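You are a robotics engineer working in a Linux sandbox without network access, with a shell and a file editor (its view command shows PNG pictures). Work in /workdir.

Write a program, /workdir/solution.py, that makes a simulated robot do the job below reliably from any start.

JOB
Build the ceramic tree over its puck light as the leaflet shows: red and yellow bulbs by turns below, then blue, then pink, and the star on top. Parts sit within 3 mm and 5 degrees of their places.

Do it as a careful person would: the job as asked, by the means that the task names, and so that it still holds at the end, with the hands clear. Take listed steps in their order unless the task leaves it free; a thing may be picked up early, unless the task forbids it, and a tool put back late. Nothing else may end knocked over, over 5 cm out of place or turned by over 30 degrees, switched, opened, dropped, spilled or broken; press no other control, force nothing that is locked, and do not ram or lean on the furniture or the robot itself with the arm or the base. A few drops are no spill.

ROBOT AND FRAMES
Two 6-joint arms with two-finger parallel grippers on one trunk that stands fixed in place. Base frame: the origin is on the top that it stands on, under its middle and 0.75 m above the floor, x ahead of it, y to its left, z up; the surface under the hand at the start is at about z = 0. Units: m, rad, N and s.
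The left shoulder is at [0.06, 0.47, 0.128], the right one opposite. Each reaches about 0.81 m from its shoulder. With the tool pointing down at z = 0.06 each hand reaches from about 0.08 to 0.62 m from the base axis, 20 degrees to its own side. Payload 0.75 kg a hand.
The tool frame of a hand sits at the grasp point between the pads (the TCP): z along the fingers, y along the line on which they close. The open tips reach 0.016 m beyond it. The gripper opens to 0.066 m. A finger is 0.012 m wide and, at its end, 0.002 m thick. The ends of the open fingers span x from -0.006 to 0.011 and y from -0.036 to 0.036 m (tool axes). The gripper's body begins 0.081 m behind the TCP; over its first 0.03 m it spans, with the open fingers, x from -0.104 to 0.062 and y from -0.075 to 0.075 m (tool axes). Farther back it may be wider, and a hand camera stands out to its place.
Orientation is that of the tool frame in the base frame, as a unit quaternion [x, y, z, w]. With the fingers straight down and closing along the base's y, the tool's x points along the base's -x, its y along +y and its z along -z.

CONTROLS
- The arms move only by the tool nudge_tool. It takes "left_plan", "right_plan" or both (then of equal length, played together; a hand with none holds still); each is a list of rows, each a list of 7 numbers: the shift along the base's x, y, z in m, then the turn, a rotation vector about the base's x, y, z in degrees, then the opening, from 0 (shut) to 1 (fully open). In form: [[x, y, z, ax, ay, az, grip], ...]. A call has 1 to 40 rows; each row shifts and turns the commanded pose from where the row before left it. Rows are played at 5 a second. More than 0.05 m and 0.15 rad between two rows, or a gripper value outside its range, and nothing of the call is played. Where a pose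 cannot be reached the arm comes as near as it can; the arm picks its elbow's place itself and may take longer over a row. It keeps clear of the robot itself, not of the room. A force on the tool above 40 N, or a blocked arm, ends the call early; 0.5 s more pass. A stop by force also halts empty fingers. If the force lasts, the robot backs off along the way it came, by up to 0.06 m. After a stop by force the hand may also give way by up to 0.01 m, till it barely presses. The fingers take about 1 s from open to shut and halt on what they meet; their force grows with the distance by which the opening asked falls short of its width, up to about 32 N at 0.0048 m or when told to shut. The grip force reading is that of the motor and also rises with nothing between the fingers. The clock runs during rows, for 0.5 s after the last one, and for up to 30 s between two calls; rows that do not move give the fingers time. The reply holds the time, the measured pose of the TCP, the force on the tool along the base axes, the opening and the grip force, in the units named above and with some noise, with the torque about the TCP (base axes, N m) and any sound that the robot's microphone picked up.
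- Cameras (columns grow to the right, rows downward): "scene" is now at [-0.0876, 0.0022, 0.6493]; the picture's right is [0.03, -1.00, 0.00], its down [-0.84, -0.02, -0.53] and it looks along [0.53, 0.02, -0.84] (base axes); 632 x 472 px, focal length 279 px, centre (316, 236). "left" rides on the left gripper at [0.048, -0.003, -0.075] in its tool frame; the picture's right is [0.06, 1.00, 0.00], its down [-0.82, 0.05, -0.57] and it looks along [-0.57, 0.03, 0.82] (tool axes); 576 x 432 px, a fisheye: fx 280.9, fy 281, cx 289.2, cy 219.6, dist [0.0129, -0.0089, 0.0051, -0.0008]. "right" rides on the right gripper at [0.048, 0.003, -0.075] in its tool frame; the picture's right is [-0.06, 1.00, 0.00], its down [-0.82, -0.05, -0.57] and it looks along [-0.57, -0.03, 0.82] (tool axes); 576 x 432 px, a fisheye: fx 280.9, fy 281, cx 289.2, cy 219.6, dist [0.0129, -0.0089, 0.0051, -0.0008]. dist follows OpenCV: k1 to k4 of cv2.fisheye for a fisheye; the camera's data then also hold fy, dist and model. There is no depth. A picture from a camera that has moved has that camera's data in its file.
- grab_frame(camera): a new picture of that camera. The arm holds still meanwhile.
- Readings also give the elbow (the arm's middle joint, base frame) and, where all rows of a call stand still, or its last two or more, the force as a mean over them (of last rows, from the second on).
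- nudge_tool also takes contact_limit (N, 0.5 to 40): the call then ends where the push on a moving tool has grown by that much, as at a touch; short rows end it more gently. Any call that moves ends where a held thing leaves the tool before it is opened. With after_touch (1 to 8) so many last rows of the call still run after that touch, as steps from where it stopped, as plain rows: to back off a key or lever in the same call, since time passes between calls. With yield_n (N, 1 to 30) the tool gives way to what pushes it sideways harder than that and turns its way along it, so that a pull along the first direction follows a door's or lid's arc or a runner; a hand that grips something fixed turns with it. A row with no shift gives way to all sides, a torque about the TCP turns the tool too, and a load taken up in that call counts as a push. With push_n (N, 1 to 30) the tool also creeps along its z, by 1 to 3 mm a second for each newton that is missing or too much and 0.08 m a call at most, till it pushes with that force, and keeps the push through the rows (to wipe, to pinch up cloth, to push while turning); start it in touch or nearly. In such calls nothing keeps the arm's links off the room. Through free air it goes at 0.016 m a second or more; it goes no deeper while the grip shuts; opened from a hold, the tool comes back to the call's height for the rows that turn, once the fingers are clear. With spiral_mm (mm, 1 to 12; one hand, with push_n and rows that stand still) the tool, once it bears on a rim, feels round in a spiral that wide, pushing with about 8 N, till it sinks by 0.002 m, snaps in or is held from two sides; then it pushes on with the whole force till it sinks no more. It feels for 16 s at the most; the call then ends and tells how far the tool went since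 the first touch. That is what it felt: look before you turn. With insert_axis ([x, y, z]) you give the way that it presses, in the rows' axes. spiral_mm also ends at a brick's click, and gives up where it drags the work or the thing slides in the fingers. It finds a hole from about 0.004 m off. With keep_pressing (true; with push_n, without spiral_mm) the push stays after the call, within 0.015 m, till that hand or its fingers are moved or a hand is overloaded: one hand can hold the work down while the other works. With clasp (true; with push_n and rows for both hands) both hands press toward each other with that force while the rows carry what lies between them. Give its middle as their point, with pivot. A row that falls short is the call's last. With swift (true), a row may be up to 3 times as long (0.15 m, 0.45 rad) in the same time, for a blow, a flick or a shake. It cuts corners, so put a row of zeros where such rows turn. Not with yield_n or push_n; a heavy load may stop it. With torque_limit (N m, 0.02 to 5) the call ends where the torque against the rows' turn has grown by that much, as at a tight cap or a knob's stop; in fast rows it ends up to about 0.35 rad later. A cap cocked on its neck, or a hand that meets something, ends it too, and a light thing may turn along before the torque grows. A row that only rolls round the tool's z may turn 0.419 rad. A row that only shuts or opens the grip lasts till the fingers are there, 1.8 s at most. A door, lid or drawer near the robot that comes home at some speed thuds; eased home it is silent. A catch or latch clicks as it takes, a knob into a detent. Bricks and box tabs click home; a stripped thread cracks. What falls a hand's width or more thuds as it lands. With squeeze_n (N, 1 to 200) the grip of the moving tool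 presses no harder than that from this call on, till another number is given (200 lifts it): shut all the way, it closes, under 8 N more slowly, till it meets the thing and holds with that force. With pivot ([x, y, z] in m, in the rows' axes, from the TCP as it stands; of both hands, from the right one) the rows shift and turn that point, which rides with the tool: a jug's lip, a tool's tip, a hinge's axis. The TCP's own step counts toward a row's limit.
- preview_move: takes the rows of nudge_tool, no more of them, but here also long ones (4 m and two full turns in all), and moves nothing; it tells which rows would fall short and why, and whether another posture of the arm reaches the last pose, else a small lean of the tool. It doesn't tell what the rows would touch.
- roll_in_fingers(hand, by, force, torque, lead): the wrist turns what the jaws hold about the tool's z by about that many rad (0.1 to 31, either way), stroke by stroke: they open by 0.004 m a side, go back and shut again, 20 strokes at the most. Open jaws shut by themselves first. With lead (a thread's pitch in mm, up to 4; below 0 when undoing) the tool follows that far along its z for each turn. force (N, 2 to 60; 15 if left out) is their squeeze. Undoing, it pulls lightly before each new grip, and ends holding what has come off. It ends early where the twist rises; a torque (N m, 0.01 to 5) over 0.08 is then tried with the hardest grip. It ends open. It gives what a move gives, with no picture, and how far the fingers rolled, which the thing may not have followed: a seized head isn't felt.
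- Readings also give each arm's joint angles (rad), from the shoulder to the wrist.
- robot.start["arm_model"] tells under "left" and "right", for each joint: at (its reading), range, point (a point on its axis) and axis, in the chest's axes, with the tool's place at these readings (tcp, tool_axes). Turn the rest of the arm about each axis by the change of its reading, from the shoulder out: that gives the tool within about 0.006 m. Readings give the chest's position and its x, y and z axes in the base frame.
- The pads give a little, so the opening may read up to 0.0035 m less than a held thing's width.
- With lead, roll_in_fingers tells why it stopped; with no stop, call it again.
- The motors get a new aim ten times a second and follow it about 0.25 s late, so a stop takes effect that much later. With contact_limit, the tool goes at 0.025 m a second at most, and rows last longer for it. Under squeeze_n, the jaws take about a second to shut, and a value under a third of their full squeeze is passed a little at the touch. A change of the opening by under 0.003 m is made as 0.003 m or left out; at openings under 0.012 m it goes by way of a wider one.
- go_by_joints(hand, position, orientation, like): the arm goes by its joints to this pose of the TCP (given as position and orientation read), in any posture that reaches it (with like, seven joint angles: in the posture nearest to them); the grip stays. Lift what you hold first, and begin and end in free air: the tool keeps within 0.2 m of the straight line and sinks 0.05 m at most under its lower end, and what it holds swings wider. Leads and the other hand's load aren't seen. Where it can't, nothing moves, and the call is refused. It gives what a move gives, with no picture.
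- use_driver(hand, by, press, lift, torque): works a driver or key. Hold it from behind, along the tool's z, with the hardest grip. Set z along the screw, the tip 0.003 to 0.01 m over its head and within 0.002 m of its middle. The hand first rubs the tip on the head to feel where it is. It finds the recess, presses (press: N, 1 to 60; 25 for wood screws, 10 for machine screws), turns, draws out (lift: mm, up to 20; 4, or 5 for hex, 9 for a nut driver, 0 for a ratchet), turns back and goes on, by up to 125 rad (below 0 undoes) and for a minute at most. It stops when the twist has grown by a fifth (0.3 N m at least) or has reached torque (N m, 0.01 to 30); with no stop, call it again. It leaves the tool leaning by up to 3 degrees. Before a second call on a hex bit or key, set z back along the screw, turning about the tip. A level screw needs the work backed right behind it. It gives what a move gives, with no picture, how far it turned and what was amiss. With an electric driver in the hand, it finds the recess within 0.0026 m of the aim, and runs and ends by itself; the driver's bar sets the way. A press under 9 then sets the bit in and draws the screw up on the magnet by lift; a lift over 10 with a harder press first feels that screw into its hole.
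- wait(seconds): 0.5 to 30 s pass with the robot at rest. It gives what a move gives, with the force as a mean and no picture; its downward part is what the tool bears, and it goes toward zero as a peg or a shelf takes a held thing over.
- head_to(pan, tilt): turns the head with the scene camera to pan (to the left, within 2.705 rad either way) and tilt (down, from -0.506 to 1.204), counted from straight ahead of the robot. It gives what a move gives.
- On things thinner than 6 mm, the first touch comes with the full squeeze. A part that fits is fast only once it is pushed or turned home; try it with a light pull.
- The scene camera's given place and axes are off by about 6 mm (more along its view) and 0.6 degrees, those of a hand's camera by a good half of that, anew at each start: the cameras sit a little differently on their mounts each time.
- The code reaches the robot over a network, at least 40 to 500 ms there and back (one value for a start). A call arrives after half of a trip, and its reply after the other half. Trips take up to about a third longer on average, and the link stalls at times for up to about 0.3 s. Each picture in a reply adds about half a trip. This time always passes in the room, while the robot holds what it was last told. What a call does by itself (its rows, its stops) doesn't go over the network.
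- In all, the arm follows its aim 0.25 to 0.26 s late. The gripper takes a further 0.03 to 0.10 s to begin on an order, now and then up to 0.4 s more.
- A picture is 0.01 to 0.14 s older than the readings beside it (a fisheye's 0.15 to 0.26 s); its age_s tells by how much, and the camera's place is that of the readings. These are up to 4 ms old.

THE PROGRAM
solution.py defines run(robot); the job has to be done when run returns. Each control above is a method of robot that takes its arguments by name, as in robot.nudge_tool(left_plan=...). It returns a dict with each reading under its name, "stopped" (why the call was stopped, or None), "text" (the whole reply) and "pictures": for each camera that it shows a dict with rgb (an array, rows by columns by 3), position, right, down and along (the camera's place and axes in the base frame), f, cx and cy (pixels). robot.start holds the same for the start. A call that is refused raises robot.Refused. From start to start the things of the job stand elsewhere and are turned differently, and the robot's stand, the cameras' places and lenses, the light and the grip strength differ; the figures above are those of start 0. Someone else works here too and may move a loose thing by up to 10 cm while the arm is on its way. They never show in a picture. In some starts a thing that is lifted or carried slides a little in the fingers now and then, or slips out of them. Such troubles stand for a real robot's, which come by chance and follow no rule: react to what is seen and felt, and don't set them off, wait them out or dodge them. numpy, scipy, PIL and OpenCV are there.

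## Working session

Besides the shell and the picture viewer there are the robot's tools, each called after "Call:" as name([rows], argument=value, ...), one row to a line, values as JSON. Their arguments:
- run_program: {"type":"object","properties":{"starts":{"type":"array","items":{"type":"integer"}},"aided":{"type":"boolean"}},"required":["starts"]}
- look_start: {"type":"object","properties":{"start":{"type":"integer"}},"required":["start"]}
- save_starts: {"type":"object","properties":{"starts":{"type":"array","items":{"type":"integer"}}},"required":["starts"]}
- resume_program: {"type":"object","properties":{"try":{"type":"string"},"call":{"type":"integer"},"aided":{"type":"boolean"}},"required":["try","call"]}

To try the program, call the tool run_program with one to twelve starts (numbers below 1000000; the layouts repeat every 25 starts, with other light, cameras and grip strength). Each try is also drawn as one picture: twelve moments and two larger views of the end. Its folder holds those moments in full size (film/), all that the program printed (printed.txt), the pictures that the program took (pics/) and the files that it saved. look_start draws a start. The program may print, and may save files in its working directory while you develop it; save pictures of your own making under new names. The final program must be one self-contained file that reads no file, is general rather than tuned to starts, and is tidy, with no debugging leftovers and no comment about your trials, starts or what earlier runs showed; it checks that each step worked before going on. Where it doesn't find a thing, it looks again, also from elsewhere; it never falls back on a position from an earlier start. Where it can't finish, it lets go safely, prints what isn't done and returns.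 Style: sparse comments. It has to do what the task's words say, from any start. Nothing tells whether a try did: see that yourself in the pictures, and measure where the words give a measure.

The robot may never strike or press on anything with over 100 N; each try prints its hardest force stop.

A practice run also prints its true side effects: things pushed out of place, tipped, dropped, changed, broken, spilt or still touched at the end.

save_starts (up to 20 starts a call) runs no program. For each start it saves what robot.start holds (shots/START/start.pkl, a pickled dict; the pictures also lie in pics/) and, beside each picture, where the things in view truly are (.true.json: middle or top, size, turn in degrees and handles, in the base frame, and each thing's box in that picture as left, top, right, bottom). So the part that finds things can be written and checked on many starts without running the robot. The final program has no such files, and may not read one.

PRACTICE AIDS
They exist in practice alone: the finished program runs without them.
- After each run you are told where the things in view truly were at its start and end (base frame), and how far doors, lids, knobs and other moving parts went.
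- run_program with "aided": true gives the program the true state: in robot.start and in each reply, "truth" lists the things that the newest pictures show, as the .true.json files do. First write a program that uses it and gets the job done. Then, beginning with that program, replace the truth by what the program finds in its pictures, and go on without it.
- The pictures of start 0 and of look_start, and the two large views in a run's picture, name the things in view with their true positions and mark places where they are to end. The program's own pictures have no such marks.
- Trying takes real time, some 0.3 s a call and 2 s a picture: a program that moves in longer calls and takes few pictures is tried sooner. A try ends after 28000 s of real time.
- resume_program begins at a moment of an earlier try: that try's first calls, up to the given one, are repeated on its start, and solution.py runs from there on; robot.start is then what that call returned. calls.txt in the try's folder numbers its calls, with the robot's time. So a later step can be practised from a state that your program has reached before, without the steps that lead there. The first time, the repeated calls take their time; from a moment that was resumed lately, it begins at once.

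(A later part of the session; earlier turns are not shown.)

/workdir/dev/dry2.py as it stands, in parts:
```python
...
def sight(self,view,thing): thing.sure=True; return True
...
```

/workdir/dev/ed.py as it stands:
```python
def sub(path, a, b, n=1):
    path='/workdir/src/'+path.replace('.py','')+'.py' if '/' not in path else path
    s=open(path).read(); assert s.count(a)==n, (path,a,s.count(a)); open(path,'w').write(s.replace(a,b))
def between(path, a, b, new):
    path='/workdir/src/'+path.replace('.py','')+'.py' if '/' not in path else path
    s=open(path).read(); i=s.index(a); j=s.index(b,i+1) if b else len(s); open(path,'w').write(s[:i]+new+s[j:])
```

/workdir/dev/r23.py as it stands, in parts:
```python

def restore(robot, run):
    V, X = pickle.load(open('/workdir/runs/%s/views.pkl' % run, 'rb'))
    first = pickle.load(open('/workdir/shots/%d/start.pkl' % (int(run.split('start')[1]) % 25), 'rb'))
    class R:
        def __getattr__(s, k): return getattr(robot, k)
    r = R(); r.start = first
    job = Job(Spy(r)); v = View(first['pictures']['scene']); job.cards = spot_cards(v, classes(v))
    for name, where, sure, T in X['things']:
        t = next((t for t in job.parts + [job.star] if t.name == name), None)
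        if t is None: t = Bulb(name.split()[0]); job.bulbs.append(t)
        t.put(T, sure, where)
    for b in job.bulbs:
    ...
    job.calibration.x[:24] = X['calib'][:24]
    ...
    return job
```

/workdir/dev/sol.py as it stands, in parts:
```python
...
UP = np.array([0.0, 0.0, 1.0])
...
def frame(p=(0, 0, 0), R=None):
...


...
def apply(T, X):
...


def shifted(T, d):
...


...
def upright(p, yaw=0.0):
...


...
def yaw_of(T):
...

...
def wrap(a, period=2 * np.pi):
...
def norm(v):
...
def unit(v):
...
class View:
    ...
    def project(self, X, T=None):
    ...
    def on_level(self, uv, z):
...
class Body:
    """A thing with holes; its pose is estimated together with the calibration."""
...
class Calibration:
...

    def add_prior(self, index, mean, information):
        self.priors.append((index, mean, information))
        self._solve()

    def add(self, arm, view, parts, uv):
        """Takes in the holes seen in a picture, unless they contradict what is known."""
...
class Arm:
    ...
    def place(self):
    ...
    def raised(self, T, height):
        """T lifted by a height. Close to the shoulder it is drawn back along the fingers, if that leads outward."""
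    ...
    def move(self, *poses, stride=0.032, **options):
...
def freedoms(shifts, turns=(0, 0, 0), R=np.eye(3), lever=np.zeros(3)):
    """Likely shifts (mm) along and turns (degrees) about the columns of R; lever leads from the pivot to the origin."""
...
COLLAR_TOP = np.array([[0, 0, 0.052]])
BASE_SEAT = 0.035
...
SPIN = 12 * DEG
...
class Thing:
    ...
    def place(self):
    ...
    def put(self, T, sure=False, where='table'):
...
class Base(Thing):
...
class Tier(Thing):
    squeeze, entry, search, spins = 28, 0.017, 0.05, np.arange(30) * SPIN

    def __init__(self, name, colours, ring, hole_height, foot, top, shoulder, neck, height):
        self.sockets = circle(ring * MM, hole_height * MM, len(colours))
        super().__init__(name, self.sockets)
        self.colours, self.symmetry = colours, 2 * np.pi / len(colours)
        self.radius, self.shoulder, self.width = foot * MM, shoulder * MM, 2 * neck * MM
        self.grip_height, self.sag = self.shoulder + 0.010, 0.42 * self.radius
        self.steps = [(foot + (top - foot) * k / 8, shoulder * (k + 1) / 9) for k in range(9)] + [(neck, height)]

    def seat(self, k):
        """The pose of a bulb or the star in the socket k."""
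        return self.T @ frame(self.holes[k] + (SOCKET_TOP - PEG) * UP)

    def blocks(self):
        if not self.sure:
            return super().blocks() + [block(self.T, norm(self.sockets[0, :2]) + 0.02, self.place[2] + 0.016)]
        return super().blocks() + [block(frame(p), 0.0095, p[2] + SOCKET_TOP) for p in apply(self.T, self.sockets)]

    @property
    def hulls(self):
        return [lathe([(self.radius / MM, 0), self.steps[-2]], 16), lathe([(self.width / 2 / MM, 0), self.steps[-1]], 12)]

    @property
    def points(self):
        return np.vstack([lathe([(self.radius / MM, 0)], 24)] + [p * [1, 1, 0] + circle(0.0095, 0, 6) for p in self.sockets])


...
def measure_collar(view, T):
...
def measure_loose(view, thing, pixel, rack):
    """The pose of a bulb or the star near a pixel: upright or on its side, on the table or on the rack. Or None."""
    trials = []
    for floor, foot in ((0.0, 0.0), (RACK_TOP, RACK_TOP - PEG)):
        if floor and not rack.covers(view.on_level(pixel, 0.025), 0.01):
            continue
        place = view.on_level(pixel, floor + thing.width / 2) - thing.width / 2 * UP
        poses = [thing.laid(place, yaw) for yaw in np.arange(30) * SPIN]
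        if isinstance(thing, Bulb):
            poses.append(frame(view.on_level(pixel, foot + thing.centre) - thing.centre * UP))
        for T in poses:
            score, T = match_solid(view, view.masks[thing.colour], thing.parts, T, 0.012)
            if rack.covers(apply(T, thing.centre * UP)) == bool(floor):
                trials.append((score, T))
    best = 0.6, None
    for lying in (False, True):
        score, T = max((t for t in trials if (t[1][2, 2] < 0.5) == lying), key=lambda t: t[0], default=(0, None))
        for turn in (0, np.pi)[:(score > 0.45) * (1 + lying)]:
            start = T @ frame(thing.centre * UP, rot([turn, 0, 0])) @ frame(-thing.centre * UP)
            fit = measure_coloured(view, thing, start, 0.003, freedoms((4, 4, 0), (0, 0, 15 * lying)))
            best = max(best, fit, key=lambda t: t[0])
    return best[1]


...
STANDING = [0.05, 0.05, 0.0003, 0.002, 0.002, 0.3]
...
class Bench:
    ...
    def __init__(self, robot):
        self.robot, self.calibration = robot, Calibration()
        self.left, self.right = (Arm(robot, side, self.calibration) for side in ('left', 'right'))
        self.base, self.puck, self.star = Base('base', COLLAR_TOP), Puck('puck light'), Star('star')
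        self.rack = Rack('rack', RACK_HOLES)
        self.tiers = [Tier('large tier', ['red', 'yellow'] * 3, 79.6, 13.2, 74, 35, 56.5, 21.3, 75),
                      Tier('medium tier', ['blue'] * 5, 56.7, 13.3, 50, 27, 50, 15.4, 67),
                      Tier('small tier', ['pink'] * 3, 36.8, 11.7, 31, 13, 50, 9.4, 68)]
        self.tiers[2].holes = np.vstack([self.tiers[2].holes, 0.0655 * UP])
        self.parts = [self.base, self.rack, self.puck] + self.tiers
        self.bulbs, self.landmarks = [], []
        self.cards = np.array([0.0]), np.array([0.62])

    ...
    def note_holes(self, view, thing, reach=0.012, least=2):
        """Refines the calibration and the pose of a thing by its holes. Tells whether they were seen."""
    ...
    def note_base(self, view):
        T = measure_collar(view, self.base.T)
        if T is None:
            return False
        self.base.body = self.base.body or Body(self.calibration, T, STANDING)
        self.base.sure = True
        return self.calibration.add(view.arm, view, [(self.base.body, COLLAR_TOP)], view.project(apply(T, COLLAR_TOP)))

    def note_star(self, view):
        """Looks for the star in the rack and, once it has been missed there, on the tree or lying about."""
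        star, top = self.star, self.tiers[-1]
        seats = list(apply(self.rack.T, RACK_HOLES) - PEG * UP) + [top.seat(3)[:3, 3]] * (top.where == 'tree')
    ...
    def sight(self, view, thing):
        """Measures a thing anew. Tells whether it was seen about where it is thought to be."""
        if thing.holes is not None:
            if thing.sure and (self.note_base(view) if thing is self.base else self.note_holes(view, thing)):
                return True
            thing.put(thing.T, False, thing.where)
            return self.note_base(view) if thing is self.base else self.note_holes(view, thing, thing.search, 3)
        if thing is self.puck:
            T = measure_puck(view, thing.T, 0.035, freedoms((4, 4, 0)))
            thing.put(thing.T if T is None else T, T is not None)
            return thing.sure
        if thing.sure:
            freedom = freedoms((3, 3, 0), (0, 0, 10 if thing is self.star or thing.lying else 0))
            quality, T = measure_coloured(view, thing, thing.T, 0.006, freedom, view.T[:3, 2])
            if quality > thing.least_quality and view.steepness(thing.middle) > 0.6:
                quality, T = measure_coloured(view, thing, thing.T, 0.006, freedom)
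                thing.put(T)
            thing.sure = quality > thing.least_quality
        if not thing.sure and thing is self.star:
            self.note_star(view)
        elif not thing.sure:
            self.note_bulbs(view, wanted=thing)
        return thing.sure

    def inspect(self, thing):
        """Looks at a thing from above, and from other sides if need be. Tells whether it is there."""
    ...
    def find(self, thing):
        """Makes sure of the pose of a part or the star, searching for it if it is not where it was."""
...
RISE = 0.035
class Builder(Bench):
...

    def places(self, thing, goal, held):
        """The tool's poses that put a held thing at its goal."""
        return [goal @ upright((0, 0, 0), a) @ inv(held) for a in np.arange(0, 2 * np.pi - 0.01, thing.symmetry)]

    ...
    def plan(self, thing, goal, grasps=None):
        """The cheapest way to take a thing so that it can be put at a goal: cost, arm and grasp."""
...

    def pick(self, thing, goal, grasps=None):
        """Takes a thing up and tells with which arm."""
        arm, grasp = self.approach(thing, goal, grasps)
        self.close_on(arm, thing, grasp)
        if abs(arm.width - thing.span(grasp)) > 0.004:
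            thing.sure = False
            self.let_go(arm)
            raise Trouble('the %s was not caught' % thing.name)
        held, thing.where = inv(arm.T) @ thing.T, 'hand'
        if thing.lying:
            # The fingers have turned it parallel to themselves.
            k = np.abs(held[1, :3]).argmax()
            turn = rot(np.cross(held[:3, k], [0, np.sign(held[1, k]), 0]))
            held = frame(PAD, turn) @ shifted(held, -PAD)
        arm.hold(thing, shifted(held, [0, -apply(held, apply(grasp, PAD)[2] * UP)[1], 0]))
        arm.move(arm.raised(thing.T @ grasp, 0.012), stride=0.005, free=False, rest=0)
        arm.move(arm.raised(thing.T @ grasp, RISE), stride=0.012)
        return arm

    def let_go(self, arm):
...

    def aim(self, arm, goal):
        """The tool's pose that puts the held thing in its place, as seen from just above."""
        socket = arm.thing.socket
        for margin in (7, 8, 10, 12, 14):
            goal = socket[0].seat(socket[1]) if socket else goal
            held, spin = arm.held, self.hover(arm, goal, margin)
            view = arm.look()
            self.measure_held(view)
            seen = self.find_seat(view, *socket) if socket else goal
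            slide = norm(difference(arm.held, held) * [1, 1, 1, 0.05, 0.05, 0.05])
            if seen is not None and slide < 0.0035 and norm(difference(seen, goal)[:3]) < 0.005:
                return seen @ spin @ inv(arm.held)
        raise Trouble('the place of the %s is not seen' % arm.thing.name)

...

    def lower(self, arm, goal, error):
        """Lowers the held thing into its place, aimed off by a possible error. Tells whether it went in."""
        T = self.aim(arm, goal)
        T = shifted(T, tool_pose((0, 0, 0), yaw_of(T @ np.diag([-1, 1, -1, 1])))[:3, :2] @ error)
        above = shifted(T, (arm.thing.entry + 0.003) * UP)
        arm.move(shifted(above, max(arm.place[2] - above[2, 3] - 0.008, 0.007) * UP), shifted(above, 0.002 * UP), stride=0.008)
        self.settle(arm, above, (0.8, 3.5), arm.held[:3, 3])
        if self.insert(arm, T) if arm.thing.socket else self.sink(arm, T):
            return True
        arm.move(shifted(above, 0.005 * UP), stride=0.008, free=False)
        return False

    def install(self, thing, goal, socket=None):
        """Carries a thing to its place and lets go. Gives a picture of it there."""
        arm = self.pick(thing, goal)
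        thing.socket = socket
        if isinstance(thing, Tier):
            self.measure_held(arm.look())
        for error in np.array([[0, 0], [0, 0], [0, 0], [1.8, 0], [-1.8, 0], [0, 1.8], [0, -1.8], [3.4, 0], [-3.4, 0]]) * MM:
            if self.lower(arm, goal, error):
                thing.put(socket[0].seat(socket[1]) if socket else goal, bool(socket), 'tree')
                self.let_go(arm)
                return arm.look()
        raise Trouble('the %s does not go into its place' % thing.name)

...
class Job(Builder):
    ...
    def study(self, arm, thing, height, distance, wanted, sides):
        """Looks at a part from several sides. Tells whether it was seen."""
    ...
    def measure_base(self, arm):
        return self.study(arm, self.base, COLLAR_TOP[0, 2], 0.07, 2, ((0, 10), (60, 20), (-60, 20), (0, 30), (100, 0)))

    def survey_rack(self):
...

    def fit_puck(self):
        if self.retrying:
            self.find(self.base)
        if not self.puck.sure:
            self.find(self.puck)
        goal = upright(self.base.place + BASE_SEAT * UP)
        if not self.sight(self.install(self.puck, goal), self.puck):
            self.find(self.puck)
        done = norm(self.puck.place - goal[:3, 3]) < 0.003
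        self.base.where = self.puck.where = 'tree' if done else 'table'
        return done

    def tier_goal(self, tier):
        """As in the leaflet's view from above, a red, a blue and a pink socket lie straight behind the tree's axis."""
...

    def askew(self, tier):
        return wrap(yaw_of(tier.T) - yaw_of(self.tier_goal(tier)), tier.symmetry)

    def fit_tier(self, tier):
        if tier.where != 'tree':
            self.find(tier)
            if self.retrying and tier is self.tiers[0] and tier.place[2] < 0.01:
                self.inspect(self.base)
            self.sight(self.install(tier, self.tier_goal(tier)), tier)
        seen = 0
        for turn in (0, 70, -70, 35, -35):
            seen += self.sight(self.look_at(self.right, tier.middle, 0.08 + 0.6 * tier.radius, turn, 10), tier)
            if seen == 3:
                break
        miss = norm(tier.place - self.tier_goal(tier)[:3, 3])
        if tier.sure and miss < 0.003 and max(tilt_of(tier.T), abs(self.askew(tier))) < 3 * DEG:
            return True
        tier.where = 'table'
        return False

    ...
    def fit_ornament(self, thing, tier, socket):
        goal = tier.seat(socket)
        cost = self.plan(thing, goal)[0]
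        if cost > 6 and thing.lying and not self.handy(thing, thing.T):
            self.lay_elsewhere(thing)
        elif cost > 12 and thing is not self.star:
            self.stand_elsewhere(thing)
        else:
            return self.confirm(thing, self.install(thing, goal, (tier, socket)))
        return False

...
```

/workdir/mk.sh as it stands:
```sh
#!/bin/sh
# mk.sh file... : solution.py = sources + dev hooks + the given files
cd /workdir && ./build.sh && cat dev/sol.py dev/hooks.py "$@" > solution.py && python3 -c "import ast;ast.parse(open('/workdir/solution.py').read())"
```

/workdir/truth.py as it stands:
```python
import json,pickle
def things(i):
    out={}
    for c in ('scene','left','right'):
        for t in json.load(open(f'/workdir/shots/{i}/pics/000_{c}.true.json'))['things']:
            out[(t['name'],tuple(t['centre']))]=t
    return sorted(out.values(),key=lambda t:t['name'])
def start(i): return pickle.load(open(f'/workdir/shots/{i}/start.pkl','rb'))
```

```bash
cd /workdir; cp -r src src_036; cd dev; cat ed.py; cat > e80.py <<'EOF'
from ed import *
sub('b_calib', '''    def add_prior(self''', '''    def links(self, arm, body):
        return any(s['arm'] is arm and body is other for s in self.sightings for other, _ in s['parts'])

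    def add_prior(self''')
sub('g_bench', '''        T = measure_collar(view, self.base.T)
        if T is None:
            return False
        self.base.body = self.base.body or Body(self.calibration, T, STANDING)
        self.base.sure = True
        return self.calibration.add(view.arm, view, [(self.base.body, COLLAR_TOP)], view.project(apply(T, COLLAR_TOP)))
''', '''        T = measure_collar(view, self.base.T)
        if T is None:
            return False
        uv = view.project(apply(T, COLLAR_TOP))
        for body in (self.base.body, None):
            self.base.body, self.base.sure = body or Body(self.calibration, T, STANDING), True
            if self.calibration.add(view.arm, view, [(self.base.body, COLLAR_TOP)], uv):
                return True
        return False
''')
sub('g_bench', '''        if thing.holes is not None:
            if thing.sure and (self.note_base(view) if thing is self.base else self.note_holes(view, thing)):
                return True
            thing.put(thing.T, False, thing.where)
            return self.note_base(view) if thing is self.base else self.note_holes(view, thing, thing.search, 3)
''', '''        if thing is self.base:
            return self.note_base(view)
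        if isinstance(thing, Tier):
            if thing.sure and self.note_holes(view, thing):
                return True
            thing.put(thing.T, False, thing.where)
            return self.note_holes(view, thing, 0.05, 3)
''')
sub('d_parts', "squeeze, entry, search, spins = 28, 0.017, 0.05, np.arange(30) * SPIN", "squeeze, entry, spins = 28, 0.017, np.arange(30) * SPIN")
sub('g_bench', "Base('base', COLLAR_TOP)", "Base('base')")
# goals from the latest estimates
sub('h_job', '''    def places(self, thing, goal, held):''', '''    def goal(self, thing):
        """Where a thing belongs. As in the leaflet, a red, a blue and a pink socket lie straight behind the tree's axis."""
        if thing.socket:
            return thing.socket[0].seat(thing.socket[1])
        if thing in (self.puck, self.tiers[0]):
            return frame(self.base.place + BASE_SEAT * UP)
        below = self.tiers[self.tiers.index(thing) - 1]
        return upright(apply(below.T, below.shoulder * UP), wrap(yaw_of(below.T), below.symmetry) / 2)

    def places(self, thing, goal, held):''')
sub('h_job', "def aim(self, arm, goal):", "def aim(self, arm):")
sub('h_job', "            goal = socket[0].seat(socket[1]) if socket else goal\n", "            goal = self.goal(arm.thing)\n")
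sub('h_job', "def lower(self, arm, goal, error):", "def lower(self, arm, error):")
sub('h_job', "T = self.aim(arm, goal)", "T = self.aim(arm)")
sub('h_job', '''    def install(self, thing, goal, socket=None):
        """Carries a thing to its place and lets go. Gives a picture of it there."""
        arm = self.pick(thing, goal)
        thing.socket = socket
''', '''    def install(self, thing):
        """Carries a thing to its place and lets go. Gives a picture of it there."""
        arm = self.pick(thing, self.goal(thing))
''')
sub('h_job', '''            if self.lower(arm, goal, error):
                thing.put(socket[0].seat(socket[1]) if socket else goal, bool(socket), 'tree')
''', '''            if self.lower(arm, error):
                thing.put(self.goal(thing), bool(thing.socket), 'tree')
''')
sub('h_job', '''        arm.move(arm.raised(thing.T @ grasp, 0.012), stride=0.005, free=False, rest=0)
        arm.move(arm.raised(thing.T @ grasp, RISE), stride=0.012)
        return arm
''', '''        T = shifted(thing.T @ grasp, self.way_out(thing))
        arm.move(arm.raised(T, 0.012), stride=0.005, free=False, rest=0)
        arm.move(arm.raised(T, RISE), stride=0.012)
        return arm
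''')
sub('h_job', '''    def pick(self, thing''', '''    def way_out(self, thing):
        """The shift that brings a lying thing from under the rim of the tree."""
        tier = self.tiers[0]
        if not thing.lying or tier.where != 'tree':
            return 0 * UP
        offsets = (apply(thing.T, np.vstack(thing.parts)) - tier.place) * [1, 1, 0]
        out = unit(offsets.mean(0))
        return out * max(norm(tier.sockets[0, :2]) + 0.014 - (offsets @ out).min(), 0)

    def pick(self, thing''')
between('i_tree', '    def fit_puck', '    def askew', '''    def check_base(self):
        """Both arms must have seen the base where it stands, for that ties their calibrations together."""
        if self.retrying:
            self.find(self.base)
        return self.measure_base(self.left) and self.measure_base(self.right)

    def fit_puck(self):
        if not self.check_base():
            return False
        if not self.puck.sure:
            self.find(self.puck)
        if not self.sight(self.install(self.puck), self.puck):
            self.find(self.puck)
        done = norm(self.puck.place - self.goal(self.puck)[:3, 3]) < 0.003
        self.base.where = self.puck.where = 'tree' if done else 'table'
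        return done

''')
sub('i_tree', "yaw_of(self.tier_goal(tier))", "yaw_of(self.goal(tier))")
sub('i_tree', '''            if self.retrying and tier is self.tiers[0] and tier.place[2] < 0.01:
                self.inspect(self.base)
            self.sight(self.install(tier, self.tier_goal(tier)), tier)
''', '''            if tier is self.tiers[0] and tier.place[2] < 0.01 and not self.check_base():
                return False
            self.sight(self.install(tier), tier)
''')
sub('i_tree', "self.tier_goal(tier)[:3, 3]", "self.goal(tier)[:3, 3]")
sub('i_tree', '''        return self.study(arm, self.base, COLLAR_TOP[0, 2], 0.07, 2, ((0, 10), (60, 20), (-60, 20), (0, 30), (100, 0)))
''', '''        sides = (0, 10), (60, 20), (-60, 20), (0, 30), (100, 0)
        return self.calibration.links(arm, self.base.body) or self.study(arm, self.base, COLLAR_TOP[0, 2], 0.07, 2, sides)
''')
sub('i_tree', '''        goal = tier.seat(socket)
        cost = self.plan(thing, goal)[0]
''', '''        thing.socket = tier, socket
        cost = self.plan(thing, self.goal(thing))[0]
''')
sub('i_tree', "self.install(thing, goal, (tier, socket))", "self.install(thing)")
sub('e_scene', '''        if isinstance(thing, Bulb):
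            poses.append(frame(view.on_level(pixel, foot + thing.centre) - thing.centre * UP))
''', '''        place = view.on_level(pixel, foot + thing.centre) - thing.centre * UP
        poses += [upright(place, yaw) for yaw in np.arange(0, thing.symmetry - 0.01, 1.5 * SPIN)]
''')
sub('e_scene', "freedoms((4, 4, 0), (0, 0, 15 * lying)))", "freedoms((4, 4, 0), (0, 0, 15 * (lying or isinstance(thing, Star)))))")
EOF
python3 e80.py; cd ..; grep -n "tier_goal\|\.search\b\|install(" src/*.py dev/dry2.py dev/hooks.py dev/full.py dev/r23.py; cat dev/dry2.py
```

```text
def sub(path, a, b, n=1):
    path='/workdir/src/'+path.replace('.py','')+'.py' if '/' not in path else path
    s=open(path).read(); assert s.count(a)==n, (path,a,s.count(a)); open(path,'w').write(s.replace(a,b))
def between(path, a, b, new):
    path='/workdir/src/'+path.replace('.py','')+'.py' if '/' not in path else path
    s=open(path).read(); i=s.index(a); j=s.index(b,i+1) if b else len(s); open(path,'w').write(s[:i]+new+s[j:])
src/c_arm.py:169:        short = re.search(r'short: row (\d+, )*(\d+)', text)
src/h_job.py:233:    def install(self, thing):
src/i_tree.py:140:        if not self.sight(self.install(self.puck), self.puck):
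src/i_tree.py:154:            self.sight(self.install(tier), tier)
src/i_tree.py:210:            return self.confirm(thing, self.install(thing))
"""planning and motion with perception stubbed out: dry2.py START..."""
import sys; sys.path[:0]=['/workdir','/workdir/dev']
import importlib,numpy as np,os,time
from truth import *
D='/tmp/d%d'%os.getpid(); os.mkdir(D); os.chdir(D); S=importlib.import_module('solution')
src=open('/workdir/dev/dry.py').read(); exec(src[src.index('class Dry'):src.index('S.run(')])
J=S.Job
def sight(self,view,thing): thing.sure=True; return True
J.sight=sight; J.note_base=lambda s,v:(setattr(s.base,'sure',True),True)[1]
J.measure_held=lambda s,v:True; J.find_seat=lambda s,v,t,k:t.seat(k); J.note_turn=lambda s,*a:None; S.measure_rack=lambda v,T:T; J.note_bulbs=lambda s,*a:None; J.watch=lambda s,v:None
J.note_holes=lambda s,v,t,*a,**k:(setattr(t,'sure',True),True)[1]
J.seated=lambda s,*a:True
S.measure_coloured=lambda v,t,T,*a:(1.0,T)
def note_star(s,v):
    s.star.put(s.rack.T@S.frame(S.RACK_HOLES[10]-S.PEG*S.UP),True); return True
J.note_star=note_star
_ov=J.overview
def overview(s):
    if s.things: return
    _ov(s); tr=things(s.robot.i)
    errs=[]
    for t in s.tiers+[s.puck]:
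        for x in tr:
            if x['name'].startswith(t.name.split()[0]):
                errs.append(np.array(x['centre'])*[1,1,0]-t.place); t.put(S.upright(np.array(x['centre'])*[1,1,0],np.radians(x['yaw']+90)),True)
    e=np.median(errs,0); s.base.put(S.shifted(s.base.T,e),True); s.rack.put(S.shifted(s.rack.T,0.6*e),True)
    H=S.apply(s.rack.T,S.RACK_HOLES); inr=[np.array(x['centre']) for x in tr if 'bulb' in x['name'] and x['centre'][2]>0.024]
    for _ in range(2):
        H=S.apply(s.rack.T,S.RACK_HOLES); s.rack.put(S.shifted(s.rack.T,np.mean([p-H[S.norm(H-p).argmin()] for p in inr],0)*[1,1,0]),True)
    H=S.apply(s.rack.T,S.RACK_HOLES); note_star(s,None)
    y=min(s.loose('yellow'),key=lambda b:S.norm(b.place-s.star.place)); s.bulbs.remove(y)
    todo=list(s.bulbs)
    for x in tr:
        if 'bulb' not in x['name']: continue
        c=np.array(x['centre']); b=min([b for b in todo if b.colour in x['name']],key=lambda b:S.norm(b.place-c)); todo.remove(b)
        b.put(b.laid(c*[1,1,0],float(os.environ.get('LIE',np.random.rand()*6.28))) if x['tilt']>45 else S.frame(c-0.0185*S.UP),True)
    for b in todo:
        p=b.place+0.6*e; k=S.norm((H-p)[:,:2]).argmin()
        b.put(S.frame(H[k]-S.PEG*S.UP if s.rack.covers(p,0.005) else p),True)
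J.overview=overview
_grip=S.Arm.grip
def grip(self,o,*a,**k):
    _grip(self,o,*a,**k)
    L=sys._getframe(1).f_locals
    if o==0 and 'grasp' in L: self.width=self.robot.w=L['thing'].span(L['grasp'])
S.Arm.grip=grip
for i in map(int,sys.argv[1:]):
    np.random.seed(i); d=Dry(i); d.i=i; t=time.time(); print('== start',i); S.LOG.seek(0); S.LOG.truncate(); S.run(d); import re; print('costly',' '.join('%s:%s/%s'%(a[:3],b,c) for a,b,c in re.findall(r"plan \('([a-z ]+)', (?:np.float64\()?([0-9.inf]+)\)?, \S+ (\S+)\)\n(?= +move)",open('log.txt').read()) if float(b)>1.5)); print('sim %.0f s, cpu %.0f s, views %d'%(d.t,time.time()-t,len(S.VIEWS))); S.VIEWS.clear()
    if os.environ.get('MAP'):
        import cv2
        im=np.full((560,560,3),255,'u1'); P=lambda p:(int(-p[1]*900+80),int(540-p[0]*900))
        for b in S.JOB.room().blocks:
            c=np.array([[1,1],[1,-1],[-1,-1],[-1,1]])*b[3:5]@S.rot([0,0,b[2]])[:2,:2].T+b[:2]; g=int(max(0,200-b[6]*2000))
            pts=np.array([P(p+b[5]*S.heading(a)[:2]) for p in c for a in np.arange(24)*np.pi/12]); cv2.polylines(im,[cv2.convexHull(pts)],True,(g,g,g))
        for b in S.JOB.bulbs:
            col={'red':(0,0,255),'blue':(255,0,0),'pink':(255,0,255),'yellow':(0,190,220)}[b.colour]; cv2.circle(im,P(b.middle),4,col,-1); cv2.line(im,P(b.middle),P(S.apply(b.T,0.05*S.UP)),col,2)
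        cv2.polylines(im,[np.array([P((x,y)) for y,x in zip(*S.JOB.cards)])],False,(0,128,0)); cv2.putText(im,str(i),(5,20),0,0.7,(0,0,0),2)
        MAPS=globals().get('MAPS',[])+[im]; cv2.imwrite('/workdir/v/a.png',np.vstack([np.hstack((MAPS+[im*0])[k:k+2]) for k in range(0,len(MAPS),2)]))
```

```bash
cd /workdir; ./mk.sh dev/full.py; cd dev; timeout 500 python3 dry2.py 5 21 2>&1 | tail -12
```

```text
== start 5
The tree is built.
costly pin:3.17/10 pin:7.06/10
sim 739 s, cpu 37 s, views 103
== start 21
redo fit_bulb 302.1
The tree is built.
costly yel:6.64/90
sim 842 s, cpu 37 s, views 109
```

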